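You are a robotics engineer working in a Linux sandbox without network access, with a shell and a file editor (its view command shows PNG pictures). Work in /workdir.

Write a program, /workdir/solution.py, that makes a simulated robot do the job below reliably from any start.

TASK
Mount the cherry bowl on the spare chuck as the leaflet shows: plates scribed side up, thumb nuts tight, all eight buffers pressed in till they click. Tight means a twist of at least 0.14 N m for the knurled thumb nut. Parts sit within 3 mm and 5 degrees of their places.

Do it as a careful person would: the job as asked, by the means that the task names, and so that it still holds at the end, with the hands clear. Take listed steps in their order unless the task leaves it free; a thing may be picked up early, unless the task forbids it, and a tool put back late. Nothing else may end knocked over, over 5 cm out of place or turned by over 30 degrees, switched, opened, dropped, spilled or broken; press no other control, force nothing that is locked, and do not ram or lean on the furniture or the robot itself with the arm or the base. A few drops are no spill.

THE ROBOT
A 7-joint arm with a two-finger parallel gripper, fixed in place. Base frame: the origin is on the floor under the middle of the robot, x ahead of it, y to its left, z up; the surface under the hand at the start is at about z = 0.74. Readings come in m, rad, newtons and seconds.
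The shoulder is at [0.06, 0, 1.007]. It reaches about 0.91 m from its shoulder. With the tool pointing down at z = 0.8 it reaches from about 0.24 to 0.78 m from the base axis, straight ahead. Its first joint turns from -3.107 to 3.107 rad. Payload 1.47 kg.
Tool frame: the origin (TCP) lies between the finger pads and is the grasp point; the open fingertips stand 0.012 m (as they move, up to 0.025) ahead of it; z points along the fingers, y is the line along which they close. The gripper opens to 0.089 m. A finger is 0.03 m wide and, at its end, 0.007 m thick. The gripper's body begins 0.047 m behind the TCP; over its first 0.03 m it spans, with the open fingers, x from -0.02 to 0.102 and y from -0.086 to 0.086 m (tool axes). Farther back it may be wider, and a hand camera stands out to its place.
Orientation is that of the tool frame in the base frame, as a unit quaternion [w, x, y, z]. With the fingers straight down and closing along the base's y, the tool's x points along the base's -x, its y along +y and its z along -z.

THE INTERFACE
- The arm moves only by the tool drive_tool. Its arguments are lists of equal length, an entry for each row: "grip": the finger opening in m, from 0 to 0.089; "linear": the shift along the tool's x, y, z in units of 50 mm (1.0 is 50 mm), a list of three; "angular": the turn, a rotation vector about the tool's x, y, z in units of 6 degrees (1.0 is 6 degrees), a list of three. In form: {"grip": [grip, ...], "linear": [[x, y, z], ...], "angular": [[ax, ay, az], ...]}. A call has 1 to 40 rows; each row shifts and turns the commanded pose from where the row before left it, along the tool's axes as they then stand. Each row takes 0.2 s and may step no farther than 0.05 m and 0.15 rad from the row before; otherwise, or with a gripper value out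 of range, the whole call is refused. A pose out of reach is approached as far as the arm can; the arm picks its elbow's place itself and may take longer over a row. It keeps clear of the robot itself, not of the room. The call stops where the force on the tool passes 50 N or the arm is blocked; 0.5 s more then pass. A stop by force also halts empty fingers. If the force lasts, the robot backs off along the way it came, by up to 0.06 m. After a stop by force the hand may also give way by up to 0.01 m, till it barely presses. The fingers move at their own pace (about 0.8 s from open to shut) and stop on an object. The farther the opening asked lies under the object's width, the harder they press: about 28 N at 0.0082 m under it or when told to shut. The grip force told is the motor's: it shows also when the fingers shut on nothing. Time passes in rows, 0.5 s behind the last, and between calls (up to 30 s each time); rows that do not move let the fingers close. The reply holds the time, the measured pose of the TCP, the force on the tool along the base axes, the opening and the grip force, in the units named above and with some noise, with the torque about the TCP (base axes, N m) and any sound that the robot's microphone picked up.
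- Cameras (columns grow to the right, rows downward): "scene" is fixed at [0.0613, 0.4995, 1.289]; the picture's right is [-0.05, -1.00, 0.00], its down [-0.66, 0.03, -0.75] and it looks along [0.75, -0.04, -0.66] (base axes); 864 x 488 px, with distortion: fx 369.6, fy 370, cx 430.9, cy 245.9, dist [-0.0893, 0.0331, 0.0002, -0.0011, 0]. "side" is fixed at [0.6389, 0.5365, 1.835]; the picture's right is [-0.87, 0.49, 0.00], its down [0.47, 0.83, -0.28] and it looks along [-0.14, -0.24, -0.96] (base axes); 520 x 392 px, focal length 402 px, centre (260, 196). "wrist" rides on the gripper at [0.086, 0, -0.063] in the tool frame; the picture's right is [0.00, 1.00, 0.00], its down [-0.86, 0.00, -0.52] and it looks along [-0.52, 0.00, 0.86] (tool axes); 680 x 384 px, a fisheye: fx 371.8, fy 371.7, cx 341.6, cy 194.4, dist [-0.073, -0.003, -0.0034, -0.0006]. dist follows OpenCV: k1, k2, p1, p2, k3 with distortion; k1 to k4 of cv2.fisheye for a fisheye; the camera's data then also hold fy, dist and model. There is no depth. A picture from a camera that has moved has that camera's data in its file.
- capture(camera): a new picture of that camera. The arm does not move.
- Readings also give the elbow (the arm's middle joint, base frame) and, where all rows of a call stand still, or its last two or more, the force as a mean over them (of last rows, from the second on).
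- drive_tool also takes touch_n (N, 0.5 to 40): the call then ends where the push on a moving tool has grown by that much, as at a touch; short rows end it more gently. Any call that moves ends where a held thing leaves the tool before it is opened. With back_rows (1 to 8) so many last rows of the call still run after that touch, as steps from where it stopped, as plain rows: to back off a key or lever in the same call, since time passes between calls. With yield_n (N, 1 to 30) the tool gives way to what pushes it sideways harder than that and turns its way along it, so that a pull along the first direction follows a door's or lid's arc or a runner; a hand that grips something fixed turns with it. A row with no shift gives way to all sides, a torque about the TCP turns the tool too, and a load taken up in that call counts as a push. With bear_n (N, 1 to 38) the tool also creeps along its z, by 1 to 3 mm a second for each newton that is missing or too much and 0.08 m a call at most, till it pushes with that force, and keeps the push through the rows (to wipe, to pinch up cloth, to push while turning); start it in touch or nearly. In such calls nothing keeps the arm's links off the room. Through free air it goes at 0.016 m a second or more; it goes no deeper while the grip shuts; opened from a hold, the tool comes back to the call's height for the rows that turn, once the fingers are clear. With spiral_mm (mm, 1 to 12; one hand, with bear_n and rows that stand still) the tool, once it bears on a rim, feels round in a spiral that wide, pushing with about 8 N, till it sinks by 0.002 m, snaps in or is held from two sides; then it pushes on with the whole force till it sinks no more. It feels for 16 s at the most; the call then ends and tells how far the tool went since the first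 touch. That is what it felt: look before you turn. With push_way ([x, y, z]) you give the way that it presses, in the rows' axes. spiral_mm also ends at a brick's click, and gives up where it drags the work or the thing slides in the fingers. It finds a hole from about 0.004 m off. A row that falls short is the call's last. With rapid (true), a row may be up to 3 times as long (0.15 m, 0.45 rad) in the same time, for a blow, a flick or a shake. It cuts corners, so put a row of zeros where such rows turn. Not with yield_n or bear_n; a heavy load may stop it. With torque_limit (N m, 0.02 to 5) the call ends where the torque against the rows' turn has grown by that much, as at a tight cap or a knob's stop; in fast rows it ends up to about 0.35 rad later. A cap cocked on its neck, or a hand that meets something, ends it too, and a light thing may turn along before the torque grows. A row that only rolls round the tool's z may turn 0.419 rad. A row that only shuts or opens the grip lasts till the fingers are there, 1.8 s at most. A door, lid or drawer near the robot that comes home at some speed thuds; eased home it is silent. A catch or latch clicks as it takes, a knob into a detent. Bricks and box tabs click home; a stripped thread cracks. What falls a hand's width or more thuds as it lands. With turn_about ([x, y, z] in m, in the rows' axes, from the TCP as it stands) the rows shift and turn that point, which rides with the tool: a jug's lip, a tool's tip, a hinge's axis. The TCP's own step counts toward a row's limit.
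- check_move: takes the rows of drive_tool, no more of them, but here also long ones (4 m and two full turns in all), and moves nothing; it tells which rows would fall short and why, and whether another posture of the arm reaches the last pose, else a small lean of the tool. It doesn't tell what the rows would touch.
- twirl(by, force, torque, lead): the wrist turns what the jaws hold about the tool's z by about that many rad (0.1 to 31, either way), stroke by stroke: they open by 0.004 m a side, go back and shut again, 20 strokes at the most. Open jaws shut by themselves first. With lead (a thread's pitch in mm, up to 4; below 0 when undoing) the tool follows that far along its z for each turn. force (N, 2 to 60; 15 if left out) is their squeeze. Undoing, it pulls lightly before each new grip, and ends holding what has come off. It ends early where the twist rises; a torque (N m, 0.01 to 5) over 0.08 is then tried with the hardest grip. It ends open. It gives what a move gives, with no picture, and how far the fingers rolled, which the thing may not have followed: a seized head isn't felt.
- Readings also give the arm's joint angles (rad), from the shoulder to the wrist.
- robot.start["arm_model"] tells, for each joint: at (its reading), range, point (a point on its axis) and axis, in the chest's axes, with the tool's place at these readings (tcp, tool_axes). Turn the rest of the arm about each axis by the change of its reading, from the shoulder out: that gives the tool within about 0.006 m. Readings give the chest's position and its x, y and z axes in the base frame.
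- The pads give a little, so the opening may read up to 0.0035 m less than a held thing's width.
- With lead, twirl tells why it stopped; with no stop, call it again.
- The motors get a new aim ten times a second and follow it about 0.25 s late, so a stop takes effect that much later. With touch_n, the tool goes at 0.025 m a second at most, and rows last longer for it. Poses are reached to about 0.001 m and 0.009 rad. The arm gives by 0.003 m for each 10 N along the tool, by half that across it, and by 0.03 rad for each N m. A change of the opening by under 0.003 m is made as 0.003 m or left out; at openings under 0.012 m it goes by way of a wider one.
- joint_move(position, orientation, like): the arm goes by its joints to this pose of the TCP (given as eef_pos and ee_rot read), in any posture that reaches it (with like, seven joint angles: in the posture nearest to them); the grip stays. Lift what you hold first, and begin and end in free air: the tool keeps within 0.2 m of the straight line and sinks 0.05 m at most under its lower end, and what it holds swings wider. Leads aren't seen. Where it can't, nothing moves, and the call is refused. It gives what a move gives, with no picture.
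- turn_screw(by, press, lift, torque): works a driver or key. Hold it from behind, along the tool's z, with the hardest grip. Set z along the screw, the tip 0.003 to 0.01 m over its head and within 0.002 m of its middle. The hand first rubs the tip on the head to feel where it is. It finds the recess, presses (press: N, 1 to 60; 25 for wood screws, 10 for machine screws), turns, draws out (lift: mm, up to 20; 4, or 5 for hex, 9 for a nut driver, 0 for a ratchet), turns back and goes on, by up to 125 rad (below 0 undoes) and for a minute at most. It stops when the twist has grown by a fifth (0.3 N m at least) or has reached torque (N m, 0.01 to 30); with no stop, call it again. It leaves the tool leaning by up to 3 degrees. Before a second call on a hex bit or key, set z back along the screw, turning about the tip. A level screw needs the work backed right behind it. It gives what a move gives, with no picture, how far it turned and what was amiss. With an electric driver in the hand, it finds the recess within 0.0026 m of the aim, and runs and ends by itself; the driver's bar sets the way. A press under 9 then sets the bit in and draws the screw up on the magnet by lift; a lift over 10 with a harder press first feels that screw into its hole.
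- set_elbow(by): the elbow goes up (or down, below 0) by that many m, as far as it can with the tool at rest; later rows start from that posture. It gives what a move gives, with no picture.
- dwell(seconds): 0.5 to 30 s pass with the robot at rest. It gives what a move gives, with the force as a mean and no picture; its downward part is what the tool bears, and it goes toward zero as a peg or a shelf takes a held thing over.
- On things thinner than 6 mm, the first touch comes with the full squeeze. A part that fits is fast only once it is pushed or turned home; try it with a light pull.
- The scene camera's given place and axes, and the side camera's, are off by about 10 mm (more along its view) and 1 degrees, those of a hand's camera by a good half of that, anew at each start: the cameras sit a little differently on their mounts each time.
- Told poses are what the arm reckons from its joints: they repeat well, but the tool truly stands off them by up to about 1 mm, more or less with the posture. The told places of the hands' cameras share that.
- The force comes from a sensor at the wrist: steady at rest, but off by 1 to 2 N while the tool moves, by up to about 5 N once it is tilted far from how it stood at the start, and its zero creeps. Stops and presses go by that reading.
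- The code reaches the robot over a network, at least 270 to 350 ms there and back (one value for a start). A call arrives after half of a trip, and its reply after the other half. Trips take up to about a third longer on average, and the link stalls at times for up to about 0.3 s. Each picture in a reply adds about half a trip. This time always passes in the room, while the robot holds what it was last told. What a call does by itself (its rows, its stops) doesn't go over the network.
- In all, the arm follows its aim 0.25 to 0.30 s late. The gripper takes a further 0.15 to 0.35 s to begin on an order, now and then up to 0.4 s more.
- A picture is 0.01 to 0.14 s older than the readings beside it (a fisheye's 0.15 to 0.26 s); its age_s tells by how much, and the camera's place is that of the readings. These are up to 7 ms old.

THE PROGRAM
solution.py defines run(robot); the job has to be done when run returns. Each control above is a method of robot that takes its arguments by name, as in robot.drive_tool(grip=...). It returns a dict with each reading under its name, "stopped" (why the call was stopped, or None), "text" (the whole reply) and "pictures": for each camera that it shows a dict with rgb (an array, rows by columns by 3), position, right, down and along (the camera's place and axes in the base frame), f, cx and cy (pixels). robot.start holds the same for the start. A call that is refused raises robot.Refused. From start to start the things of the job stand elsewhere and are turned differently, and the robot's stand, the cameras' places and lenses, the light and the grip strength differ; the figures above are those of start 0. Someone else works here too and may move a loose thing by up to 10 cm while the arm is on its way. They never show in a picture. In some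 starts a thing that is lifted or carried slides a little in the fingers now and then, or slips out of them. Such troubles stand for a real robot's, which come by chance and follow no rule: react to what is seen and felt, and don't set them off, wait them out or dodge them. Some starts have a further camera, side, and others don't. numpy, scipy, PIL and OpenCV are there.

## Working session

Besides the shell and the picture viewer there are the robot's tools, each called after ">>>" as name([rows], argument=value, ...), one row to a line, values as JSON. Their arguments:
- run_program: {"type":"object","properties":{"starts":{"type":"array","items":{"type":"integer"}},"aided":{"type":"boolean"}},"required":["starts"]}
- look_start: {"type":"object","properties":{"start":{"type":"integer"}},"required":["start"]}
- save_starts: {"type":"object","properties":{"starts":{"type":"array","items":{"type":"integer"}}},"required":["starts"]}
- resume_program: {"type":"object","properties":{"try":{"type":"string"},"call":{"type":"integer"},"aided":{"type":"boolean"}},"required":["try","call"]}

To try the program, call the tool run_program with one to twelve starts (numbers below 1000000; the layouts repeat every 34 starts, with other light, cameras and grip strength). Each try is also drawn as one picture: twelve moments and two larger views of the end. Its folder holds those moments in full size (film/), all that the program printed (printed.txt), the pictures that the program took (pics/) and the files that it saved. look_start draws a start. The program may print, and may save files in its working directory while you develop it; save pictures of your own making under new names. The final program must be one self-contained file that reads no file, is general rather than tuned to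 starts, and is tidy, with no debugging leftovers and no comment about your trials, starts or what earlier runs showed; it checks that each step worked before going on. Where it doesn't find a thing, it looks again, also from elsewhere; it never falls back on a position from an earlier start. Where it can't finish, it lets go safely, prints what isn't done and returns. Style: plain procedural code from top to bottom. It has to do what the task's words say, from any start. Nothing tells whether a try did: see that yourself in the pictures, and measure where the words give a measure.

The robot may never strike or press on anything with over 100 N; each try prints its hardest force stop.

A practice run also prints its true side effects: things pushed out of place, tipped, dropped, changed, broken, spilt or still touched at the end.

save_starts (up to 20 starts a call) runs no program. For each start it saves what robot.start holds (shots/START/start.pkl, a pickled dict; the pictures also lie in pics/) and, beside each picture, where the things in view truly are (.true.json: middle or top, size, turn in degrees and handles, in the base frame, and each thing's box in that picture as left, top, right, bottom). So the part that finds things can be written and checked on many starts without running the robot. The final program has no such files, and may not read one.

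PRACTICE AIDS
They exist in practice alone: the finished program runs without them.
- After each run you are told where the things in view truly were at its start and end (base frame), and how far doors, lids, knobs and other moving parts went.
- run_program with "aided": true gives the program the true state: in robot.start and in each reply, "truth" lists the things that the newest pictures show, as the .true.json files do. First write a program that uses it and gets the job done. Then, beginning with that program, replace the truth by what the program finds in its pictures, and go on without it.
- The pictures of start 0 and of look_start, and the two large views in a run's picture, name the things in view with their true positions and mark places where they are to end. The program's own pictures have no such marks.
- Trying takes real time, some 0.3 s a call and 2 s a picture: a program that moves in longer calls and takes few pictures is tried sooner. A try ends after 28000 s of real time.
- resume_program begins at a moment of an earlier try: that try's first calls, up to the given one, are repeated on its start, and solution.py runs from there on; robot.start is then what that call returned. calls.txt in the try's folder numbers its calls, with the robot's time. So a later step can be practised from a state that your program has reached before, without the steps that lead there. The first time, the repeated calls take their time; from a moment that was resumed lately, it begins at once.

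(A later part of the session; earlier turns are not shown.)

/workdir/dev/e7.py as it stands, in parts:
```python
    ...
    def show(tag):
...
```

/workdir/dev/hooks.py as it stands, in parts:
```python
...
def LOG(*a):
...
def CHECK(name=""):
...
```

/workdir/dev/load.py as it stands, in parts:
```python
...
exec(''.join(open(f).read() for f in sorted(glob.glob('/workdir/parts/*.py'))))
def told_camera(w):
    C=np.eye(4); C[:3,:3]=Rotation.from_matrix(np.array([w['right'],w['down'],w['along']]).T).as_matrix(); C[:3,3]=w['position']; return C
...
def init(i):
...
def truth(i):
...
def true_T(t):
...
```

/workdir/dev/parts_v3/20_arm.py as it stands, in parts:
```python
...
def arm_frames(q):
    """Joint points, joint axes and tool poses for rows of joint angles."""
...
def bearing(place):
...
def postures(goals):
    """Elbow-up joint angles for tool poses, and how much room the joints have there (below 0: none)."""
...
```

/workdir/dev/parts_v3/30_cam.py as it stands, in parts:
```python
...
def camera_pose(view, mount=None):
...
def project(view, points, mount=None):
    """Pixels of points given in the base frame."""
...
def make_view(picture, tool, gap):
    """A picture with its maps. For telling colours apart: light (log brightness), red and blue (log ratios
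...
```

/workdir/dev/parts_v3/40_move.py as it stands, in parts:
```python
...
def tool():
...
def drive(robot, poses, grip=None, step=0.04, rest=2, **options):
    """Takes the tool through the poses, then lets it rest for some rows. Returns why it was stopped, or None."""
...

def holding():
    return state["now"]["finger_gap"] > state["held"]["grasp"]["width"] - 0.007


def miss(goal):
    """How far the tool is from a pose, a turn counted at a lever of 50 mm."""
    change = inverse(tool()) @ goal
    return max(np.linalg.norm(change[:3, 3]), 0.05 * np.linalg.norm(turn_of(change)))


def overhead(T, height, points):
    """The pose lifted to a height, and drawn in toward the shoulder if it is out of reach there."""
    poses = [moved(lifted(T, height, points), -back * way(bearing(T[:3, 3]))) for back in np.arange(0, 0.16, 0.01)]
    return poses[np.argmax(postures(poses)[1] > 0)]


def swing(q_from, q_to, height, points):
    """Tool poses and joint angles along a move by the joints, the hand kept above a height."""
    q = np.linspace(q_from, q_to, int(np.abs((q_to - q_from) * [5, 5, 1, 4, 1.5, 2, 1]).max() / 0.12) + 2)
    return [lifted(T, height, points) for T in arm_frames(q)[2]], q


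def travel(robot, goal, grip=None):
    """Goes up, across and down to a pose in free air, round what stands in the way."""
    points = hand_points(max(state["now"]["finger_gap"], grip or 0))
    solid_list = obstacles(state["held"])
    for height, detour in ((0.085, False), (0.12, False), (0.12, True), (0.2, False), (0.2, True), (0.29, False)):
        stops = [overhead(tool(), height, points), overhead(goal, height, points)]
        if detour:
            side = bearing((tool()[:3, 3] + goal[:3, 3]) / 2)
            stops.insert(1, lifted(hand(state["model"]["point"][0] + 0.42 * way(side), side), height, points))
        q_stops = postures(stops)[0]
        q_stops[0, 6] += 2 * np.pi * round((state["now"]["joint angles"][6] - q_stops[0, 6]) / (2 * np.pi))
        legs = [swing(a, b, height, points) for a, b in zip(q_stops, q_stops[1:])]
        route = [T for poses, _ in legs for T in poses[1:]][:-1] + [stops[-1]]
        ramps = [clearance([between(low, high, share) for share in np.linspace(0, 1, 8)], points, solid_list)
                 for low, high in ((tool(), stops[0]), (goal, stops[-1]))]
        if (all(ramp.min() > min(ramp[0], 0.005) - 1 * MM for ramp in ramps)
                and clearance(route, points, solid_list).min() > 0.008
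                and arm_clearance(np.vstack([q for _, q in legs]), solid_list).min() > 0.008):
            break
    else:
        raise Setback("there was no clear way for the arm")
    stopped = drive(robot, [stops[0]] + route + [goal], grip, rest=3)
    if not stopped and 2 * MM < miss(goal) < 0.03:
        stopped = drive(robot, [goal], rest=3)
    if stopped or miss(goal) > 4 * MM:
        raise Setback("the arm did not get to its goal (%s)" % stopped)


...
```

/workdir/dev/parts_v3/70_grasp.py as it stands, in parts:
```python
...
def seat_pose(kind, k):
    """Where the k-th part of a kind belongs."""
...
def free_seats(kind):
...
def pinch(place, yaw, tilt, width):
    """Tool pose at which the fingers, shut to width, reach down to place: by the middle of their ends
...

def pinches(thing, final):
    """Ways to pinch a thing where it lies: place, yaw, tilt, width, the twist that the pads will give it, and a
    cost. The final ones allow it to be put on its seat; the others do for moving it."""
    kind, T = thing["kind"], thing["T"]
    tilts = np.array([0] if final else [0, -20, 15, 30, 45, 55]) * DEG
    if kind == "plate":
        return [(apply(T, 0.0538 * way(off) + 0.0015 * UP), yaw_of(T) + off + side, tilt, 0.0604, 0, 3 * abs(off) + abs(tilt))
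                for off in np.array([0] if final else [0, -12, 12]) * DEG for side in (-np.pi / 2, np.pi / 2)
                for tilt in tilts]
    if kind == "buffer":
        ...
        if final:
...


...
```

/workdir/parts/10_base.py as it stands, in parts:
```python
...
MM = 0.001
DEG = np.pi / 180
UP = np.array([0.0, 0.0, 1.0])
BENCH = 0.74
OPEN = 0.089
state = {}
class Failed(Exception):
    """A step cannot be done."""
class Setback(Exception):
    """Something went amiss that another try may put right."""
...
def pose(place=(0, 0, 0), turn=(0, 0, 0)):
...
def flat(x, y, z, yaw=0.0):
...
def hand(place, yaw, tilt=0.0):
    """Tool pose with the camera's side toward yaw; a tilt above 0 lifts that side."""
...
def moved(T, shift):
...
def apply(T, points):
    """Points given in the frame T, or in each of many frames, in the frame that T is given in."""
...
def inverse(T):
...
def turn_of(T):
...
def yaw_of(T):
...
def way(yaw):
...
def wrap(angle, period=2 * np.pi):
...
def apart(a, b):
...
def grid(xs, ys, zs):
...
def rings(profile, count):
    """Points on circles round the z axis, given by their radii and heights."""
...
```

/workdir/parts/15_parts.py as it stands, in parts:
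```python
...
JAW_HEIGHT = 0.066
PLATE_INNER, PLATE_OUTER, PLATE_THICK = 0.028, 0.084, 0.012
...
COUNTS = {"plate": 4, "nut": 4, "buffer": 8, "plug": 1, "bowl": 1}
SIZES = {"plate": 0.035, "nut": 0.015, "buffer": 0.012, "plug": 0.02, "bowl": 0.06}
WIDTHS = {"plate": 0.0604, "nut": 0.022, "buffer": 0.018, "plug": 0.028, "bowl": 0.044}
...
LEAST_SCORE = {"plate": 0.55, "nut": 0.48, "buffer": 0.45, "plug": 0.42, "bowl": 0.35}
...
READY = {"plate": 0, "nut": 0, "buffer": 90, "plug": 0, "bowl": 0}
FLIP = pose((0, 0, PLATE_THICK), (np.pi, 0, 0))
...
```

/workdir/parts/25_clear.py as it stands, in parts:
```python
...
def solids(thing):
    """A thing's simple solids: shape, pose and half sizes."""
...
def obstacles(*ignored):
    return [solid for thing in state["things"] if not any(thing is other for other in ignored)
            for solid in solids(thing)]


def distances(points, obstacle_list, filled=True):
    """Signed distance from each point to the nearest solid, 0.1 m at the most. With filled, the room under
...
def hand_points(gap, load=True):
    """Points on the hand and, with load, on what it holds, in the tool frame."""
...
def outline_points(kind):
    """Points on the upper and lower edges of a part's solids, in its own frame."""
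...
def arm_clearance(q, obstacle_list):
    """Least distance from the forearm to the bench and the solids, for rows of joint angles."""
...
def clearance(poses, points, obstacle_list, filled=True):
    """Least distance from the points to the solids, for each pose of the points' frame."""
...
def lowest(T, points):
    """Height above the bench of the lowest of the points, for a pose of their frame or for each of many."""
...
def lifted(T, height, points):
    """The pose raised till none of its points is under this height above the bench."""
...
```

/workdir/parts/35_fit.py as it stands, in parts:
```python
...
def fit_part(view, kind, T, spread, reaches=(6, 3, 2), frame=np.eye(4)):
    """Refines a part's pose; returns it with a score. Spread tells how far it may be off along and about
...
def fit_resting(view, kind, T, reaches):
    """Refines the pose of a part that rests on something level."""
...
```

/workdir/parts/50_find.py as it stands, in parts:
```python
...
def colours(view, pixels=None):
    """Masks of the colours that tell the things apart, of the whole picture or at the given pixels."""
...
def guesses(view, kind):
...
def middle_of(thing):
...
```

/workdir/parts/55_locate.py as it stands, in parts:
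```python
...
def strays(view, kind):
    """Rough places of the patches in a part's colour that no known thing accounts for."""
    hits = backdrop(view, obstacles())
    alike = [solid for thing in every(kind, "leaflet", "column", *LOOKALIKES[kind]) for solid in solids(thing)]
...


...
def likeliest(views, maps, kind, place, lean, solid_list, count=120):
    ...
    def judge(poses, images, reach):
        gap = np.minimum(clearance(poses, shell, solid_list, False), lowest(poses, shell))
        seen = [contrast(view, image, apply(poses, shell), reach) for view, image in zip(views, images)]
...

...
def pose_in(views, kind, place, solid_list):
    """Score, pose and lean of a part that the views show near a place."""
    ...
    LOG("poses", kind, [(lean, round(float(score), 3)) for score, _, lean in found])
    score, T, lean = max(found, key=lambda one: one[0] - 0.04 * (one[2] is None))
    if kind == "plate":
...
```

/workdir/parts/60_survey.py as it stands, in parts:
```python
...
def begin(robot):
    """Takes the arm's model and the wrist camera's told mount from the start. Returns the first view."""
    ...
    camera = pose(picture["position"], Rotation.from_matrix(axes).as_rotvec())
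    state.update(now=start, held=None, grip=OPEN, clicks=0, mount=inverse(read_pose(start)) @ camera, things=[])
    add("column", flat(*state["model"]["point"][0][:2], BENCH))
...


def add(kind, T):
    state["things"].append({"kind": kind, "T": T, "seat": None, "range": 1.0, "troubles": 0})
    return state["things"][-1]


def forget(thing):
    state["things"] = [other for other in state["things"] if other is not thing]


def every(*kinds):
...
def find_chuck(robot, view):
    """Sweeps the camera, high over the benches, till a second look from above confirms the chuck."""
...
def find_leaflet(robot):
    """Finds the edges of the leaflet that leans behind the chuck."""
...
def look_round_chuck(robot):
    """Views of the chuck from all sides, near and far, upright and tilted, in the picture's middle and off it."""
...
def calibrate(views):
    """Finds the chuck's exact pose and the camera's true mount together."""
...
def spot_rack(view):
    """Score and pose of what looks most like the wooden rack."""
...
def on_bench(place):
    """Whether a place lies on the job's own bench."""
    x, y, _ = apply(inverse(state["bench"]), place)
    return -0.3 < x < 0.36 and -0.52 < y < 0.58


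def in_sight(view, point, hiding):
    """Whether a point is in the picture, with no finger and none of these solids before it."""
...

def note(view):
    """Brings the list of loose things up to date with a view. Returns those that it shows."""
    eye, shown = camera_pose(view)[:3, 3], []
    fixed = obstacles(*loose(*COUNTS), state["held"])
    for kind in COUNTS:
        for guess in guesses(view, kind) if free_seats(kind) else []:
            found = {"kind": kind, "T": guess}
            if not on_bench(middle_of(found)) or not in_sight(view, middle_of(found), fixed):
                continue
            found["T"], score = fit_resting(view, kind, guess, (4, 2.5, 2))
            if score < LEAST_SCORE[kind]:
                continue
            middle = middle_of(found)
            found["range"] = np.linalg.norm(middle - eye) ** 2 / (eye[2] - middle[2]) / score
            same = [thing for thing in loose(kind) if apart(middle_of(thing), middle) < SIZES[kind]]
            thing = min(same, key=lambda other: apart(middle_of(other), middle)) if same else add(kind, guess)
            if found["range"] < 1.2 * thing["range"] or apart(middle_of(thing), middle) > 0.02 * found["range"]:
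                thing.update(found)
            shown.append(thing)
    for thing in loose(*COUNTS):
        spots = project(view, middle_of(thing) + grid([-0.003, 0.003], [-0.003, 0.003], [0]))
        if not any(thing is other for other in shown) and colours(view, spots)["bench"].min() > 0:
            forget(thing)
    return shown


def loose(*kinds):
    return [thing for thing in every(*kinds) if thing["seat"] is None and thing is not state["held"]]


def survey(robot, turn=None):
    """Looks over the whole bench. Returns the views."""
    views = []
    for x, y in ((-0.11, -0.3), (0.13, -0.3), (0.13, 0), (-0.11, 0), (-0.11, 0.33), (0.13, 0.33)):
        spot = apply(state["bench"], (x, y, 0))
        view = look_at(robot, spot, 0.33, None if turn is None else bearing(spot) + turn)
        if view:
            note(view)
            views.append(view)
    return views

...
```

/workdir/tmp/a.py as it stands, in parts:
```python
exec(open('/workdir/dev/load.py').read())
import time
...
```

View /workdir/tmp/m.png

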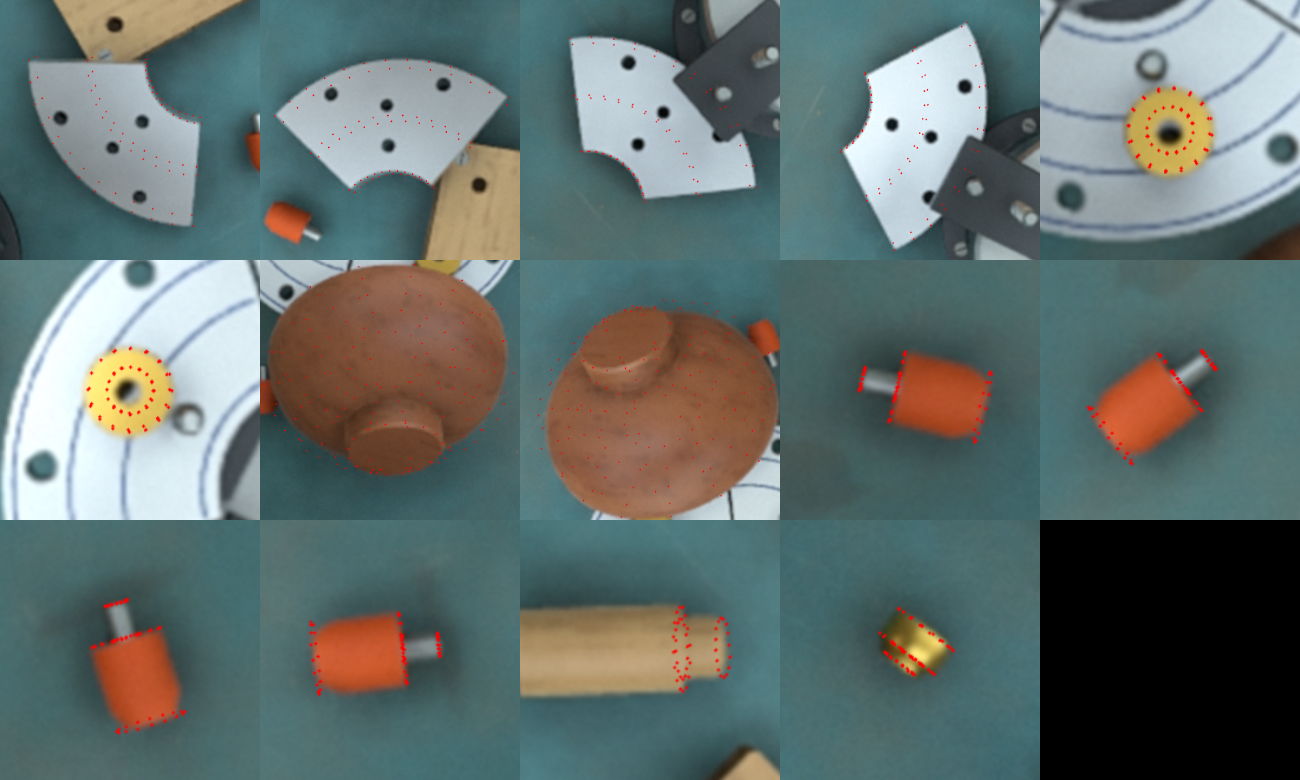

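```bash
cd /workdir; python3 - <<'E'
def sub(f,a,b,n=1):
    s=open(f).read(); assert s.count(a)>=1,(f,a); open(f,'w').write(s.replace(a,b) if n==0 else s.replace(a,b,n))
f='parts/55_locate.py'
sub(f,'gap = np.minimum(clearance(poses, shell, solid_list, False), lowest(poses, shell))','gap = np.minimum(clearance(poses, np.vstack([shell, (shell + middle) / 2]), solid_list, False), lowest(poses, shell))')
sub(f,'0.04 * (one[2] is None)','0.07 * (one[2] is None)')
f='parts/40_move.py'
s=open(f).read()
s=s[:s.index('def holding')]+'''def holding():
    now = state["now"]
    return now["finger_gap"] > 0.005 and now["gripper_force"] > 8 and "left the tool" not in now["text"]


def miss(goal):
    """How far the tool is from a pose, a turn counted at a lever of 50 mm."""
    change = inverse(tool()) @ goal
    return max(np.linalg.norm(change[:3, 3]), 0.05 * np.linalg.norm(turn_of(change)))


def route(goal, bulge, height, spacing, points, solid_list):
    """Poses from above the tool to above a goal, as a move by the joints would go but for a bulge sideways.
    Each is lifted to a height and clear of the solids. None if they cannot be."""
    q_from, q_to = postures([tool(), goal])[0]
    q_from[6] += 2 * np.pi * round((state["now"]["joint angles"][6] - q_from[6]) / (2 * np.pi))
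    sweep = np.abs((q_to - q_from) * [0.6, 0.6, 0.1, 0.5, 0.2, 0.25, 0.13]).max() + 2.5 * np.linalg.norm(bulge)
    shares = np.linspace(0, 1, int(sweep / spacing) + 2)
    poses = arm_frames(q_from + np.outer(shares, q_to - q_from))[2]
    poses[0], poses[-1] = tool(), goal
    poses[:, :3, 3] += np.outer(4 * shares * (1 - shares), bulge)
    rises = height - lowest(poses, points)
    poses[:, 2, 3] += rises if state["held"] else np.maximum(rises, 0)
    poses[[0, -1], 2, 3] = np.maximum(poses[[0, -1], 2, 3], [tool()[2, 3], goal[2, 3]])
    left = np.arange(len(poses))
    for _ in range(40):
        lack = 0.01 - clearance(poses[left], points, solid_list)
        left = left[lack > 0]
        if not len(left):
            levels = np.pad(poses[:, 2, 3], 1, "edge")
            poses[:, 2, 3] = np.max([levels[:-2], levels[1:-1], levels[2:]], 0)
            return poses
        poses[left, 2, 3] += np.maximum(lack[lack > 0], 0.004)
    return None


def route_cost(poses, solid_list):
    """Grows with a route's length, with the poses that the arm may not reach, and with how far a held part
    would fall and what it would fall on."""
    q, room = postures(poses)
    if arm_clearance(q, solid_list).min() < 0.008 or np.abs(np.diff(q[1:], axis=0)).max(initial=0) > 1.5:
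        return np.inf
    costs = 0.02 + 3 * (room < 0) + np.maximum(poses[:, 2, 3] - BENCH - 0.25, 0)
    if state["held"]:
        load = poses @ state["held"]["in_hand"]
        outline = outline_points(state["held"]["kind"])
        under = apply(load, outline.mean(0, keepdims=True))[:, 0] * [1, 1, 0] + BENCH * UP
        crowded = distances(under, solid_list) < 1.5 * SIZES[state["held"]["kind"]]
        costs += lowest(load, outline) + 0.05 * crowded + 3 * ~on_bench(under)
    return costs.sum()


def travel(robot, goal, grip=None):
    """Goes to a pose in free air, over or round what stands in the way. A part is carried low and slowly."""
    points, solid_list = hand_points(max(state["now"]["finger_gap"], grip or 0)), obstacles(state["held"])
    height, spacing = (0.02, 0.018) if state["held"] else (0.085, 0.035)
    best, least = None, np.inf
    for bulge in np.vstack([np.zeros(3), rings([(0.07, 0), (0.15, 0)], 8), rings([(0.1, 0.15)], 4)]):
        poses = route(goal, bulge, height, spacing, points, solid_list)
        cost = np.inf if poses is None else route_cost(poses, solid_list)
        if cost < least:
            best, least = poses, cost
        if least < 2 and not state["held"]:
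            break
    if best is None:
        raise Setback("there was no clear way for the arm")
    LOG("route", len(best), least)
    stopped = drive(robot, [*best, goal], grip, step=1.5 * spacing, rest=3)
    if stopped in (None, "out of reach") and 2 * MM < miss(goal) < 0.03:
        stopped = drive(robot, [goal], rest=3)
    if miss(goal) > 4 * MM:
        raise Setback("the arm did not get to its goal (%s)" % stopped)


def raise_elbow(robot):
    """Brings an elbow that has drifted sideways back up, if there is room for that here."""
    now, solid_list, points = state["now"], obstacles(), hand_points(OPEN)
    q = np.linspace(now["joint angles"], postures([tool()])[0][0], 15)
    poses = arm_frames(q)[2]
    if (abs(q[0, 2] - q[-1, 2]) > 0.35 and lowest(poses, points).min() > 0.05
            and min(clearance(poses, points, solid_list).min(), arm_clearance(q, solid_list).min()) > 0.025):
        state["now"] = robot.joint_move(position=list(now["eef_pos"]), orientation=list(now["ee_rot"]), like=q[-1].tolist())


def rate(paths, points, margin, solid_list):
    """A cost for each path of tool poses, from the joints' room and the clearance of the arm and of the hand's
    points; infinite where one of them is lacking, or where the way up from its last pose is not free."""
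    paths = np.array(paths)
    costs = np.zeros(len(paths))
    for k in range(paths.shape[1]):
        left = np.flatnonzero(costs < np.inf)
        if len(left):
            poses = paths[left, k]
            q, room = postures(poses)
            clear = np.minimum(clearance(poses, points, solid_list, k == paths.shape[1] - 1), arm_clearance(q, solid_list) - 0.01)
            effort = np.abs(q - state["now"]["joint angles"]) @ [0.05, 0, 0, 0, 0.05, 0, 0.05]
            cost = effort + 2 * np.maximum(0.3 - room, 0) + 200 * np.maximum(margin + 5 * MM - clear, 0)
            possible = (room > 0) & (clear > margin) & (lowest(poses, points) > 0)
            costs[left] = np.maximum(costs[left], np.where(possible, cost, np.inf))
    return costs


def snap(robot):
    picture = robot.capture(camera="wrist")["pictures"]["wrist"]
    return make_view(picture, tool(), state["now"]["finger_gap"])


def look_at(robot, target, distance, yaw=None, tilts=(30, 15, 45, 0), ignored=None):
    """A picture of a point, from a side where nothing hides it (near yaw, if that is given); None if it is out
    of reach. The camera looks straight down when the hand's tilt is 30 degrees."""
    hiding = obstacles(ignored)
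    points, paths, costs = hand_points(OPEN), [], []
    for choice, tilt in enumerate(tilts):
        for turn in np.arange(0, 360, 15) * DEG:
            T = hand((0, 0, 0), turn + (yaw or 0), tilt * DEG)
            eye = T @ state["mount"]
            sight = target - np.outer(np.linspace(0.02, distance, 25), eye[:3, 2])
            paths.append([lifted(moved(T, sight[-1] - eye[:3, 3]), 0.085, points)])
            hidden = np.clip(1.5 - distances(sight, hiding, False).min() / 0.01, 0, 2)
            costs.append(0.1 * choice + 3 * hidden + (0 if yaw is None else 2 * abs(wrap(turn))))
    costs = costs + rate(paths, points, 0.015, obstacles())
    if costs.min() == np.inf:
        return None
    travel(robot, paths[costs.argmin()][0], OPEN)
    raise_elbow(robot)
    return snap(robot)
'''
open(f,'w').write(s)

f='parts/60_survey.py'
sub(f,'clicks=0, mount','clicks=0, lost=None, mount')
sub(f,'''    state["things"].append({"kind": kind, "T": T, "seat": None, "range": 1.0, "troubles": 0})
''','''    """Lists a thing. Lean: degrees off the vertical if it rests on the bench, else None. Sure: whether that is
    known. Range: how poor the view was that gave its pose."""
    state["things"].append({"kind": kind, "T": T, "lean": READY.get(kind), "sure": False, "range": 1.0,
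                            "seat": None, "troubles": 0})
''')
sub(f,'''def forget(thing):
    state["things"] = [other for other in state["things"] if other is not thing]
''','''def among(thing, things):
    return any(thing is other for other in things)


def forget(thing):
    state["things"] = [other for other in state["things"] if other is not thing]
    state["lost"] = thing
''')
sub(f,'''    """Whether a place lies on the job's own bench."""
    x, y, _ = apply(inverse(state["bench"]), place)
    return -0.3 < x < 0.36 and -0.52 < y < 0.58
''','''    """Whether a place, or each of many, lies on the job's own bench."""
    x, y, _ = apply(inverse(state["bench"]), place).T
    return (x > -0.3) & (x < 0.36) & (y > -0.52) & (y < 0.58)
''')
s=open(f).read()
s=s[:s.index('def note(')]+'''def note(view):
    """Brings the list of loose parts up to date with those that lie ready in a view, and returns these."""
    eye, shown = camera_pose(view)[:3, 3], []
    fixed = obstacles(*[thing for thing in loose(*COUNTS) if ready(thing)])
    for kind in COUNTS:
        for guess in guesses(view, kind) if free_seats(kind) else []:
            found = {"kind": kind, "T": guess}
            if not on_bench(middle_of(found)) or not in_sight(view, middle_of(found), fixed):
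                continue
            found["T"], found["score"] = fit_resting(view, kind, guess, (4, 2.5, 2))
            if found["score"] < LEAST_SCORE[kind]:
                continue
            middle = middle_of(found)
            found["range"] = np.linalg.norm(middle - eye) ** 2 / (eye[2] - middle[2]) / found["score"]
            same = [thing for thing in loose(kind) if apart(middle_of(thing), middle) < SIZES[kind]]
            thing = min(same, key=lambda other: apart(middle_of(other), middle)) if same else add(kind, guess)
            if ready(thing):
                if found["range"] < 1.2 * thing["range"] or apart(middle_of(thing), middle) > 0.02 * found["range"]:
                    thing.update(found)
                shown.append(thing)
    for thing in loose(*COUNTS):
        spots = project(view, middle_of(thing) + grid([-0.003, 0.003], [-0.003, 0.003], [0]))
        if not among(thing, shown) and colours(view, spots)["bench"].min() > 0:
            forget(thing)
    return shown


def loose(*kinds):
    return [thing for thing in every(*kinds) if thing["seat"] is None and thing is not state["held"]]


def ready(thing):
    return thing["lean"] == READY[thing["kind"]]


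def missing():
    return [kind for kind in COUNTS if len(every(kind)) < COUNTS[kind]]


def bench_looks(turn=None):
    """Targets, distances and yaws for views that cover the bench."""
    spots = apply(state["bench"], [(-0.11, -0.3, 0), (0.13, -0.3, 0), (0.13, 0, 0), (-0.11, 0, 0), (-0.11, 0.33, 0),
                                   (0.13, 0.33, 0)])
    return [(spot, 0.33, None if turn is None else bearing(spot) + turn) for spot in spots]


def survey(robot):
    """Looks over the whole bench for the parts and the rack, from other sides too if the rack does not show."""
    for turn in (None, 0, 1.5):
        views = [view for view in (look_at(robot, *look) for look in bench_looks(turn)) if view]
        score, T, view = max(((*spot_rack(view), view) for view in views), key=lambda spot: spot[0])
        if score > 0.5:
            add("rack", fit_resting(view, "rack", T, (6, 3, 2))[0])
        for view in views:
            note(view)
        if every("rack"):
            break
    for thing in loose(*COUNTS):
        thing["sure"] = True


def locate(robot, thing):
    """Finds a part's pose, whatever it is, from three slanting views. Forgets it and returns False if it is not there."""
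    kind, middle = thing["kind"], middle_of(thing)
    looks = [(middle, 0.17 + 1.7 * SIZES[kind], bearing(middle) + turn, (0, 10, 55, 20, 45), thing) for turn in (-2, 0, 2)]
    views = [view for view in (look_at(robot, *look) for look in looks) if view]
    score, T, lean = pose_in(views, kind, middle, obstacles(thing)) if views else (0, None, None)
    LOG("LOCATE", kind, score, lean, T is not None and middle_of({**thing, "T": T}), T is not None and np.arccos(T[2, 2]) / DEG)
    if score < 0.25:
        forget(thing)
        return False
    thing.update(T=T, lean=lean, sure=True, range=np.inf)
    return True


def inspect(robot, thing):
    """Makes sure how a part lies, by a close look from above or else from the sides. Returns whether it is there."""
    for doubt in (False, True):
        if doubt and not locate(robot, thing):
            return False
        if thing["sure"] and ready(thing):
            thing["range"] = np.inf
            view = look_at(robot, middle_of(thing), 0.19, None, (30, 40, 20, 55), thing)
            if view and among(thing, note(view)) and thing["score"] > 0.55:
                return True
            if not among(thing, state["things"]):
                return False
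    return True


def search(robot, turn):
    """Looks where a part was last lost, round the chuck and over the bench, till no part is missing."""
    lost, chuck, tried = state["lost"], every("chuck")[0]["T"][:3, 3], []
    looks = [(chuck - 0.05 * UP + 0.07 * way(yaw), 0.26, yaw, (0, -10, 10, 20))
             for yaw in bearing(chuck) + turn + np.arange(4) * np.pi / 2] + bench_looks(turn)
    if lost:
        spot = middle_of(lost) * [1, 1, 0] + BENCH * UP
        looks = [(spot, 0.3), (spot, 0.3, bearing(spot) + turn, (0, 15, 45))] + looks
    for look in looks:
        view = look_at(robot, *look) if missing() else None
        if view:
            note(view)
            for kind in missing():
                for place in strays(view, kind):
                    if kind in missing() and all(apart(place, other) > 0.02 for other in tried):
                        tried.append(place)
                        stray = add(kind, pose())
                        stray["T"] = pose(place - middle_of(stray))
                        locate(robot, stray)
    state["lost"] = None
'''
open(f,'w').write(s)

f='parts/70_grasp.py'
s=open(f).read()
s=s[:s.index('def pinches(')]+'''def make_grasp(T, width, lay, cost, back=UP):
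    """A grasp: the tool's pose, the width held, the hand's tilt for setting the part down, and the way back."""
    return {"tool": T, "width": width, "lay": lay * DEG, "cost": cost, "back": back}


def useful_pinches(thing):
    """Grasps that take a part to its seat if it lies ready, or else turn it toward lying ready."""
    kind, T, lean = thing["kind"], thing["T"], thing["lean"]
    width, yaws = WIDTHS[kind], np.arange(0, 360, 15) * DEG

    def low(point, height=0.0015):
        return apply(T, point) * [1, 1, 0] + (BENCH + height) * UP

    if kind == "plate":
        tilts = {0: [(0, 0)], 180: [(62, -50), (55, -57)]}.get(lean, [])
        return [make_grasp(pinch(low((0.0538, 0, 0)), yaw_of(T) + side, tilt * DEG, width), width, lay, 0)
                for side in (-np.pi / 2, np.pi / 2) for tilt, lay in tilts]
    if lean == 0 and kind != "buffer":
        place = low((0, 0, 0), {"nut": 0.003, "plug": 0.05, "bowl": 0.0485}[kind])
        return [make_grasp(pinch(place, yaw, 0, width), width, 0, 0) for yaw in yaws]
    if lean is None or kind == "bowl":
        return []
    if lean == 90:
        to_foot, start = np.arctan2(-T[1, 2], -T[0, 2]), 0.035 if kind == "plug" else 0
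        return [make_grasp(pinch(low((0, 0, start + along)), to_foot, tilt * DEG, width), width,
                           tilt if kind == "buffer" else tilt - 90, cost)
                for tilt, along, cost in ((64, 0.0125, 0.05), (58, 0.0135, 0), (52, 0.0155, 0.1), (45, 0.018, 0.3))]
    place = low((0, 0, 0), 0.02 if kind == "plug" else 0.0015)
    return [make_grasp(pinch(place + 0.01 * way(yaw), yaw, -10 * DEG, width), width, 66, 0) for yaw in yaws]


def rough_pinches(thing):
    """Grasps that do for moving a part, however it lies. The hand comes in along its fingers."""
    kind, T, found = thing["kind"], thing["T"], []
    if kind == "plate":
        face = T if T[2, 2] > 0 else T @ FLIP
        ways = [(0.0538 * way(off) + height * UP, off + side, WIDTHS[kind], 3 * abs(off) + 100 * height)
                for off in np.array([0, -12, 12]) * DEG for side in (-np.pi / 2, np.pi / 2) for height in (0.0015, 0.005)]
    elif kind == "bowl":
        face, ways = T, [(0.0485 * UP, yaw, WIDTHS[kind], 0) for yaw in np.arange(0, 360, 15) * DEG]
    else:
        face, ways, middle = pose(), [], middle_of(thing)
        for turn in np.arange(0, 360, 15) * DEG:
            yaw = np.arctan2(T[1, 2], T[0, 2]) + turn
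            spread = (apply(T, outline_points(kind)) - middle) @ way(yaw + np.pi / 2)
            place = middle + (spread.max() + spread.min()) / 2 * way(yaw + np.pi / 2)
            askew = 0.8 * np.hypot(T[0, 2], T[1, 2]) * abs(np.sin(2 * turn)) + 50 * (np.ptp(spread) - WIDTHS[kind])
            ways += [(place + aside * way(yaw) - depth * UP, yaw, np.ptp(spread), askew + 50 * abs(aside) - 100 * depth)
                     for aside, depth in ((0, 0.007), (0, 0.004), (-0.01, 0.007), (0.01, 0.007))]
    for place, yaw, width, cost in ways:
        place[2] = place[2] if kind in ("plate", "bowl") else max(place[2], BENCH + 0.0015)
        for tilt in (0, -20, 15, 30, 45, 58) if width < 0.065 else ():
            goal = face @ pinch(place, yaw, tilt * DEG, width)
            found.append(make_grasp(goal, width, tilt, cost + abs(tilt) * DEG + 1 - abs(goal[2, 2]), -goal[:3, 2]))
    return found


def way_out(thing):
    """The shift that draws a part out from under the chuck's jaws and plates; none if it is not under them."""
    points = apply(thing["T"], outline_points(thing["kind"])) - every("chuck")[0]["T"][:3, 3]
    depth = PLATE_OUTER + 0.01 - np.hypot(*points[points[:, 2] < -0.01, :2].T).min(initial=1)
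    return way(np.arctan2(*points.mean(0)[1::-1])) * np.clip(depth, 0, 0.05) + 0.004 * UP * (depth > 0)


def feasible(thing, options):
    """Those of the grasps that are in reach and clear, each with its opening, best first."""
    found, out, solid_list = [], way_out(thing), obstacles(thing)
    for millimetres in {round(option["width"] / 0.002) * 2 for option in options}:
        group = [option for option in options if round(option["width"] / 0.002) * 2 == millimetres]
        paths = [[moved(option["tool"], shift) for shift in (0 * UP, out, 0.02 * option["back"], 0.045 * option["back"])]
                 for option in group]
        for spare, extra in ((14, 0), (7, 0.8)):
            opening = (millimetres + spare) * MM
            costs = rate(paths, hand_points(opening, False), 0.001, solid_list)
            found += [{**option, "opening": opening, "cost": option["cost"] + cost + extra}
                      for option, cost in zip(group, costs) if cost < np.inf]
    return sorted(found, key=lambda option: option["cost"])


def seating(thing, in_hand, opening):
    """The best free seat for a part held like this: its number and the part's pose there; None if there is none."""
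    kind = thing["kind"]
    short = 0.0046 if kind == "buffer" else 0.0005
    spins = [0] if kind == "plate" else np.arange(0, 360, 15) * DEG
    options = [(k, seat_pose(kind, k) @ flat(0, 0, 0, spin)) for k in free_seats(kind) for spin in spins]
    paths = [[moved(T @ inverse(in_hand), rise * UP) for rise in (short, 0.015, 0.03)] for _, T in options]
    costs = rate(paths, hand_points(opening, False), 0.0003, obstacles(thing))
    costs += [2 * apart(middle_of({**thing, "T": T}), middle_of(thing)) for _, T in options]
    return options[costs.argmin()] if costs.min() < np.inf else None


def useful_grasp(thing):
    """The best of the useful grasps that can be carried out, or None."""
    if way_out(thing).any():
        return None
    for grasp in feasible(thing, useful_pinches(thing))[:4]:
        if not ready(thing) or seating(thing, inverse(grasp["tool"]) @ thing["T"], grasp["opening"]):
            return grasp
    return None


def resting_pose(thing):
    """The tool's pose that lays the held part on a free piece of the bench near by, if possible so that it
    can be given a useful grasp there. None if there is no room."""
    kind, grasp, others = thing["kind"], thing["grasp"], obstacles(thing)
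    size, chuck = {"plate": 0.06, "bowl": 0.064, "plug": 0.035}.get(kind, 0.015), every("chuck")[0]["T"][:3, 3]
    spots = apply(state["bench"], grid(np.arange(-0.18, 0.17, 0.03), np.arange(-0.39, 0.43, 0.03), [0]))
    reach = np.linalg.norm((spots - state["model"]["point"][0])[:, :2], axis=1)
    room = distances(spots, others) - size
    good = (room > 0.02) & (reach > 0.3) & (reach < 0.66) & (np.linalg.norm((spots - chuck)[:, :2], axis=1) > 0.135 + size)
    costs = 3 * np.linalg.norm(spots - middle_of(thing), axis=1) + 4 * np.abs(reach - 0.5) - 15 * np.minimum(room, 0.06)
    order, fallback = [k for k in np.argsort(costs) if good[k]], None
    laid = lifted(hand((0, 0, 0), 0, grasp["lay"]), 0, hand_points(grasp["width"]))
    laid = moved(laid, -apply(laid @ thing["in_hand"], outline_points(kind)).mean(0) * [1, 1, 0])
    lean = 90 * round(np.arccos(np.clip((laid @ thing["in_hand"])[2, 2], -1, 1)) / (90 * DEG))
    for batch in (order[:8], order[8:40:2], order[40::4]):
        options = [(costs[k], flat(*spots[k, :2], 0, yaw) @ laid) for k in batch for yaw in np.arange(0, 360, 20) * DEG]
        if not options:
            continue
        paths = [[moved(T, 0.001 * UP), T @ pose((0, 0, -0.06))] for _, T in options]
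        totals = [cost for cost, _ in options] + rate(paths, hand_points(grasp["opening"], False), 0.004, others)
        for k in np.argsort(totals)[:(totals < np.inf).sum()][:60]:
            goal = options[k][1]
            fallback = goal if fallback is None else fallback
            next_grasp = useful_grasp({**thing, "T": goal @ thing["in_hand"], "lean": lean})
            if next_grasp and next_grasp["cost"] < 1:
                return goal
    return fallback
'''
open(f,'w').write(s)
f='parts/25_clear.py'
sub(f,'''    return [solid for thing in state["things"] if not any(thing is other for other in ignored)
            for solid in solids(thing)]''','''    """The solids of all things but the held one and the ignored ones."""
    return [solid for thing in state["things"] if not among(thing, (state["held"], *ignored)) for solid in solids(thing)]''')
sub('parts/40_move.py','obstacles(state["held"])','obstacles()',0)
E
cat > parts/80_handle.py <<'E'


# ---------------------------------------------------------------- taking and putting

def push_down(robot, force, rows=8, **options):
    """Bears straight down with a force for a moment."""
    return drive(robot, [], rest=rows, bear_n=force, push_way=(-tool()[2, :3]).tolist(), **options)


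def above(goal):
    return tool()[2, 3] - goal[2, 3]


def rise(robot, height, grip=None):
    drive(robot, [moved(tool(), height * UP)], grip, step=0.025)


def pick(robot, thing, grasp):
    """Takes a part up; one that lies ready after a last look at it from close by."""
    kind, goal = thing["kind"], grasp["tool"]
    travel(robot, moved(goal, 0.04 * grasp["back"]), grasp["opening"])
    thing["sure"] = False
    if ready(thing):
        found, score = fit_resting(snap(robot), kind, thing["T"], (8, 4, 2))
        shift = apart(middle_of({**thing, "T": found}), middle_of(thing))
        LOG("hover", kind, shift * 1000, score)
        if score < 0.3 or shift > 4 * MM:
            raise Setback("the %s is not where it was" % kind)
        goal, thing["T"] = found @ inverse(thing["T"]) @ goal, found
    if drive(robot, [goal], touch_n=4) and miss(goal) > 3 * MM:
        raise Setback("the fingers met something on their way to the %s" % kind)
    drive(robot, [], 0, rest=1)
    drive(robot, [], rest=2)
    if not holding() or not WIDTHS[kind] - 0.009 < state["now"]["finger_gap"] < grasp["width"] + 0.004:
        drive(robot, [], grasp["opening"], rest=1)
        raise Setback("the fingers did not shut on the %s" % kind)
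    thing.update(in_hand=inverse(tool()) @ thing["T"], grasp=grasp)
    thing["in_hand"][1, 3] = (inverse(goal) @ thing["T"])[1, 3]
    state["held"] = thing
    out = moved(tool(), way_out(thing))
    if drive(robot, [out, moved(out, 0.02 * UP)], step=0.008, touch_n=20):
        release(robot, thing["T"])
        raise Setback("the %s did not come free" % kind)


def release(robot, T, seat=None, back=0.045 * UP):
    """Opens the fingers and draws the hand back, leaving the held part at T."""
    thing, state["held"] = state["held"], None
    thing.update(T=T, seat=seat, range=np.inf)
    drive(robot, [], thing["grasp"]["opening"], rest=1)
    drive(robot, [moved(tool(), back)], step=0.015)


def set_down(robot):
    """Lowers the held part till it touches a free piece of the bench, or, if there is none, what is under it."""
    thing = state["held"]
    goal = resting_pose(thing)
    if goal is None:
        goal = moved(tool(), -lowest(tool(), hand_points(thing["grasp"]["width"])) * UP)
    else:
        travel(robot, moved(goal, 0.018 * UP))
    drive(robot, [moved(goal, -0.004 * UP)], step=0.003, touch_n=2)
    thing["sure"] = ready(thing)
    if thing["kind"] == "plate":
        thing["grasp"]["opening"] = max(thing["grasp"]["opening"], OPEN * (thing["lean"] == 180))
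    release(robot, tool() @ thing["in_hand"], back=-0.06 * tool()[:3, 2])


# ---------------------------------------------------------------- seating the parts

def check_grip(robot):
    """Looks at the held part, and corrects its pose in the hand."""
    thing = state["held"]
    kind, T = thing["kind"], tool() @ thing["in_hand"]
    spread = (0.003, 0.001, 0.002, 0.01, 0.04, 0.06) if kind == "plate" else (0.003, 0, 0, 0, 0, 0)
    found, score = fit_part(snap(robot), kind, T, spread, (12, 6, 3, 2), tool())
    LOG("grip", kind, (inverse(tool()) @ found - thing["in_hand"])[:3, 3] * 1000, turn_of(inverse(T) @ found) / DEG, score)
    if score > 0.5:
        if kind != "plate" and np.linalg.norm((found - T)[:3, 3]) > 2.5 * MM:
            raise Setback("the %s has slid in the fingers" % kind)
        thing["in_hand"] = inverse(tool()) @ found


def insert(robot, T, start, depth):
    """Lowers the held part toward its pose T, from a start height, till it is no more than depth above it.
    Returns the tool's pose at which it would be home."""
    thing = state["held"]
    travel(robot, moved(T @ inverse(thing["in_hand"]), start * UP))
    for _ in range(2):
        if thing["kind"] in ("plate", "nut"):
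            check_grip(robot)
        goal = T @ inverse(thing["in_hand"])
        drive(robot, [moved(goal, (start - 0.002) * UP)], rest=3)
        drive(robot, [moved(goal, -0.003 * UP)], step=0.003, touch_n=4)
        LOG("touch", (tool() - goal)[:3, 3] * 1000)
        push_down(robot, 5, yield_n=1.5)
        LOG("bear", (tool() - goal)[:3, 3] * 1000)
        if above(goal) > depth:
            push_down(robot, 8, 5, spiral_mm=4)
            LOG("spiral", (tool() - goal)[:3, 3] * 1000)
        if above(goal) <= depth:
            return goal
        rise(robot, start - above(goal) + 0.002)
    raise Setback("the %s would not go in" % thing["kind"])


def check_seated(robot, thing, spread):
    """Looks whether a part is on its seat, and returns how far it is above it. If it is not, it counts as loose again."""
    kind, T = thing["kind"], thing["T"]
    found, score = fit_part(snap(robot), kind, T, spread, (8, 4, 2))
    LOG("seated", kind, (found - T)[:3, 3] * 1000, turn_of(inverse(T) @ found) / DEG, score)
    if score < 0.35 or apart(found[:3, 3], T[:3, 3]) > 3.5 * MM or np.linalg.norm(turn_of(inverse(T) @ found)) > 12 * DEG:
        unseat(thing)
    return found[2, 3] - T[2, 3]


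def unseat(thing):
    thing.update(seat=None, lean=None, sure=False)
    raise Setback("the %s is not on its seat" % thing["kind"])


def seat_plate(robot, thing, k, T):
    insert(robot, T, 0.03, 0.0025)
    release(robot, T, k)
    if check_seated(robot, thing, (0.001, 0.001, 0.002, 0.02, 0.02, 0.02)) > 3.5 * MM:
        unseat(thing)


def seat_nut(robot, thing, k, T):
    goal = insert(robot, T, 0.018, 0.0074)
    state["held"] = None
    thing.update(T=T, seat=k)
    for _ in range(8):
        state["now"] = robot.twirl(by=24, force=15, torque=0.22, lead=1.0)
        tight = "rose to the torque" in state["now"]["text"] and above(goal) < 3.5 * MM
        if tight or above(goal) < -3.5 * MM:
            break
        if state["now"]["stopped"]:
            state["now"] = robot.twirl(by=-2, force=30, lead=-1.0)
    LOG("nut", (tool() - goal)[:3, 3] * 1000)
    drive(robot, [], thing["grasp"]["opening"], rest=1)
    rise(robot, 0.04)
    if check_seated(robot, thing, (0.0005, 0.0005, 0.004, 0, 0, 0)) > 2.5 * MM or not tight:
        state["undone"].append("a thumb nut did not run down tight")


def seat_buffer(robot, thing, k, T):
    clicks = state["clicks"]
    insert(robot, T, 0.018, 0.0055)
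    release(robot, T, k)
    check_seated(robot, thing, (0.001, 0.001, 0.004, 0.1, 0.1, 0))
    options = [pinch(apply(T, (0, 0, 0.022)), yaw, 0, 0) for yaw in np.arange(0, 360, 15) * DEG]
    goal = options[rate([[option] for option in options], hand_points(0), 0.002, obstacles(thing)).argmin()]
    travel(robot, moved(goal, 0.016 * UP), 0)
    drive(robot, [moved(goal, -0.003 * UP)], step=0.003, touch_n=3)
    LOG("top", (tool() - goal)[:3, 3] * 1000)
    for force in (15, 26, 38):
        push_down(robot, force)
        LOG("press", force, (tool() - goal)[:3, 3] * 1000, state["clicks"] - clicks)
        if state["clicks"] > clicks:
            break
    else:
        drive(robot, [moved(tool(), -0.005 * UP)], step=0.0005, touch_n=9)
        LOG("press more", (tool() - goal)[:3, 3] * 1000, state["clicks"] - clicks)
    rise(robot, 0.045)
    check_seated(robot, thing, (0.0003, 0.0003, 0.004, 0, 0, 0))
    if state["clicks"] == clicks:
        state["undone"].append("a buffer gave no click")


def seat_plug(robot, thing, k, T):
    insert(robot, T, 0.028, 0.003)
    push_down(robot, 15, yield_n=2)
    push_down(robot, 1, 4, yield_n=1)
    release(robot, T, k)
    view = snap(robot)
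    pad = colours(view, project(view, apply(T, rings([(0.004, 0.07), (0.011, 0.07)], 12))))["dark"].mean()
    LOG("pad", pad)
    if pad < 0.6:
        unseat(thing)


def seat_bowl(robot, thing, k, T):
    insert(robot, T, 0.045, 0.003)
    push_down(robot, 15, yield_n=2)
    push_down(robot, 1, 4, yield_n=1)
    release(robot, T, k)
    if check_seated(robot, thing, (0.002, 0.002, 0.004, 0, 0, 0)) > 5 * MM:
        unseat(thing)
E
cat > parts/90_job.py <<'E'


# ---------------------------------------------------------------- the job

def recover(robot):
    """After a setback: what the hand still holds is put down on the bench, what it has lost is given up for
    lost, and the hand draws back."""
    thing = state["held"]
    if thing and holding():
        rise(robot, 0.02)
        set_down(robot)
        return
    if thing:
        state["held"], thing["T"] = None, tool() @ thing["in_hand"]
        forget(thing)
    drive(robot, [moved(tool() @ pose((0, 0, -0.03)), 0.01 * UP)], step=0.02)


def in_the_way(thing):
    """Whether a loose part lies on the chuck, or so near it that the plates would shut it in."""
    limit = {"nut": 0.125, "buffer": 0.13, "plug": 0.14, "bowl": 0.16, "plate": 0.135}[thing["kind"]]
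    return apart(middle_of(thing), every("chuck")[0]["T"][:3, 3]) < limit and thing["troubles"] < 4


def next_part(kind):
    """The part to deal with next while those of a kind are being seated, or None."""
    chuck = every("chuck")[0]["T"][:3, 3]
    parts = [thing for thing in loose(*COUNTS) if thing["kind"] == kind or (kind == "plate" and in_the_way(thing))]
    return min(parts, default=None,
               key=lambda one: (one["troubles"] // 2, one["kind"] == kind, one["sure"] and ready(one),
                                not feasible(one, useful_pinches(one)), apart(middle_of(one), chuck)))


def move_aside(robot, thing):
    """Lays a part on a free piece of the bench; if it cannot be pinched, its nearest loose neighbour instead."""
    options = feasible(thing, rough_pinches(thing))
    if not options:
        others = [other for other in loose(*COUNTS) if other is not thing and apart(middle_of(other), middle_of(thing)) < 0.13]
        thing = min(others, default=None, key=lambda other: distances(middle_of(thing)[None], solids(other))[0])
        LOG("NO WAY", thing and thing["kind"])
        if thing is None or not inspect(robot, thing):
            return
        options = feasible(thing, rough_pinches(thing))
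    fresh = [option for option in options if all(np.abs(option["tool"] - old)[:3].max() > 0.2 for old in thing["tried"])]
    if options:
        grasp = (fresh or options)[0]
        thing["tried"].append(grasp["tool"])
        pick(robot, thing, grasp)
        set_down(robot)
        thing["tried"].pop()


def advance(robot, kind, seat, attempt):
    """Takes one step toward having all parts of a kind seated."""
    if state["lost"] or not loose(kind):
        search(robot, 1.2 * (attempt % 3 - 1))
    thing = next_part(kind)
    if thing is None or not inspect(robot, thing):
        return
    thing["troubles"] += 1
    grasp = useful_grasp(thing) if thing["kind"] == kind else None
    LOG("PART", thing["kind"], middle_of(thing), thing["lean"], "direct" if grasp else "aside")
    if grasp is None:
        move_aside(robot, thing)
        return
    pick(robot, thing, grasp)
    place = seating(thing, thing["in_hand"], grasp["opening"]) if ready(thing) else None
    if place:
        seat(robot, thing, *place)
    else:
        set_down(robot)


def seat_all(robot, kind, seat):
    """Works till all parts of a kind are seated, recovering from setbacks."""
    upset, empty_handed = False, 0
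    for attempt in range(14 + 4 * COUNTS[kind]):
        try:
            if upset:
                recover(robot)
            upset = False
            CHECK(kind)
            if not free_seats(kind):
                return
            advance(robot, kind, seat, attempt)
        except (Setback, robot.Refused) as setback:
            LOG("SETBACK", setback)
            upset = True
        empty_handed = 0 if len(every(kind)) >= COUNTS[kind] or loose(kind) else empty_handed + 1
        if empty_handed > 4:
            raise Failed("a %s was not found" % kind)
    raise Failed("%d of the %ss could not be seated" % (len(free_seats(kind)), kind))


def assemble(robot):
    for kind, seat in (("plate", seat_plate), ("nut", seat_nut), ("buffer", seat_buffer), ("plug", seat_plug),
                       ("bowl", seat_bowl)):
        seat_all(robot, kind, seat)
    rise(robot, 0.06, OPEN)


def get_to_know(robot):
    view = find_chuck(robot, begin(robot))
    find_leaflet(robot)
    calibrate([view] + look_round_chuck(robot))
    survey(robot)
    state["lost"] = None
    search(robot, 0)
E
python3 - <<'E'
def sub(f,a,b,n=1):
    s=open(f).read(); assert s.count(a)>=1,(f,a); open(f,'w').write(s.replace(a,b) if n==0 else s.replace(a,b,n))
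sub('/workdir/parts/60_survey.py','"seat": None, "troubles": 0})','"seat": None, "troubles": 0, "tried": []})')
sub('/workdir/parts/60_survey.py','lost=None, mount','lost=None, undone=[], mount')
sub('/workdir/dev/load.py',"def told_camera","def LOG(*a): pass\ndef told_camera")
E
cat > dev/t9.py <<'E'
exec(open('/workdir/dev/load.py').read())
import time
CH=pickle.load(open('dev/chucks.pkl','rb'))
CH[19]=flat(0.5042,0.1124,BENCH); CH[27]=flat(0.5544,-0.0383,BENCH)
def world(i):
    init(i); B=CH[i].copy(); B[2,3]=BENCH; state['bench']=B
    add('column',flat(0.06,0,BENCH)); add('chuck',moved(B,JAW_HEIGHT*UP)); add('leaflet',B@flat(0.19,0,0)); add('rack',B@flat(0.08,-0.234,0))
    for t in truth(i): add(t['name'].split()[-1],true_T(t))
def job(i):
    world(i); out=[]; t0=time.time(); n=[0,0,0]
    for th in loose(*COUNTS):
        if useful_grasp(th): n[0]+=1; continue
        gs=feasible(th,rough_pinches(th)); m=middle_of(th); b=apply(inverse(state['bench']),m)
        if gs:
            n[1]+=1
            th.update(in_hand=inverse(gs[0]['tool'])@th['T'],grasp=gs[0]); state['held']=th
            if resting_pose(th) is None: out.append('NOPLACE '+th['kind'])
            state['held']=None
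            if gs[0]['cost']>2.0: out.append('(%s %.1f)'%(th['kind'],gs[0]['cost']))
            continue
        n[2]+=1; out.append('%s r%.2f b(%.2f,%.2f)'%(th['kind'],apart(m,(0.06,0)),b[0],b[1]))
    return '%d %s %.0fs %s'%(i,n,time.time()-t0,' | '.join(out))
if __name__=='__main__':
    from multiprocessing import Pool
    for r in Pool(2).imap(job,[i for i in range(34) if i in CH]): print(r,flush=True)
E
export OMP_NUM_THREADS=1 OPENBLAS_NUM_THREADS=1; timeout 570 python3 dev/t9.py
```

```text
0 [9, 6, 1] 11s (plate 2.6) | nut r0.78 b(0.22,0.18)
1 [10, 6, 0] 10s 
2 [11, 5, 0] 10s 
3 [12, 3, 1] 7s plate r0.79 b(0.12,0.34)
4 [9, 7, 0] 12s 
5 [12, 3, 1] 9s buffer r0.72 b(0.22,-0.19)
6 [11, 5, 0] 13s 
7 [10, 6, 0] 12s 
8 [9, 7, 0] 11s 
9 [10, 6, 0] 11s (buffer 2.5)
10 [11, 5, 0] 12s 
11 [11, 5, 0] 12s 
12 [12, 4, 0] 9s 
13 [10, 6, 0] 11s 
14 [9, 7, 0] 12s (plate 2.1)
15 [12, 3, 1] 8s buffer r0.38 b(-0.08,-0.03) | (buffer 2.2)
16 [8, 8, 0] 14s (buffer 2.4)
17 [8, 8, 0] 16s 
18 [9, 7, 0] 12s 
19 [9, 6, 1] 12s buffer r0.70 b(0.25,-0.19)
20 [10, 6, 0] 11s (plate 2.6)
21 [13, 3, 0] 8s 
22 [9, 7, 0] 13s 
23 [14, 2, 0] 6s 
24 [12, 4, 0] 8s 
25 [11, 5, 0] 13s 
26 [10, 6, 0] 13s (buffer 2.2)
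27 [8, 8, 0] 12s 
28 [10, 6, 0] 11s 
30 [9, 7, 0] 12s (buffer 4.7)
31 [7, 9, 0] 17s 
32 [10, 6, 0] 11s NOPLACE plate
33 [11, 4, 1] 6s (plate 2.4) | plate r0.76 b(0.19,0.25) | (buffer 2.4)
```

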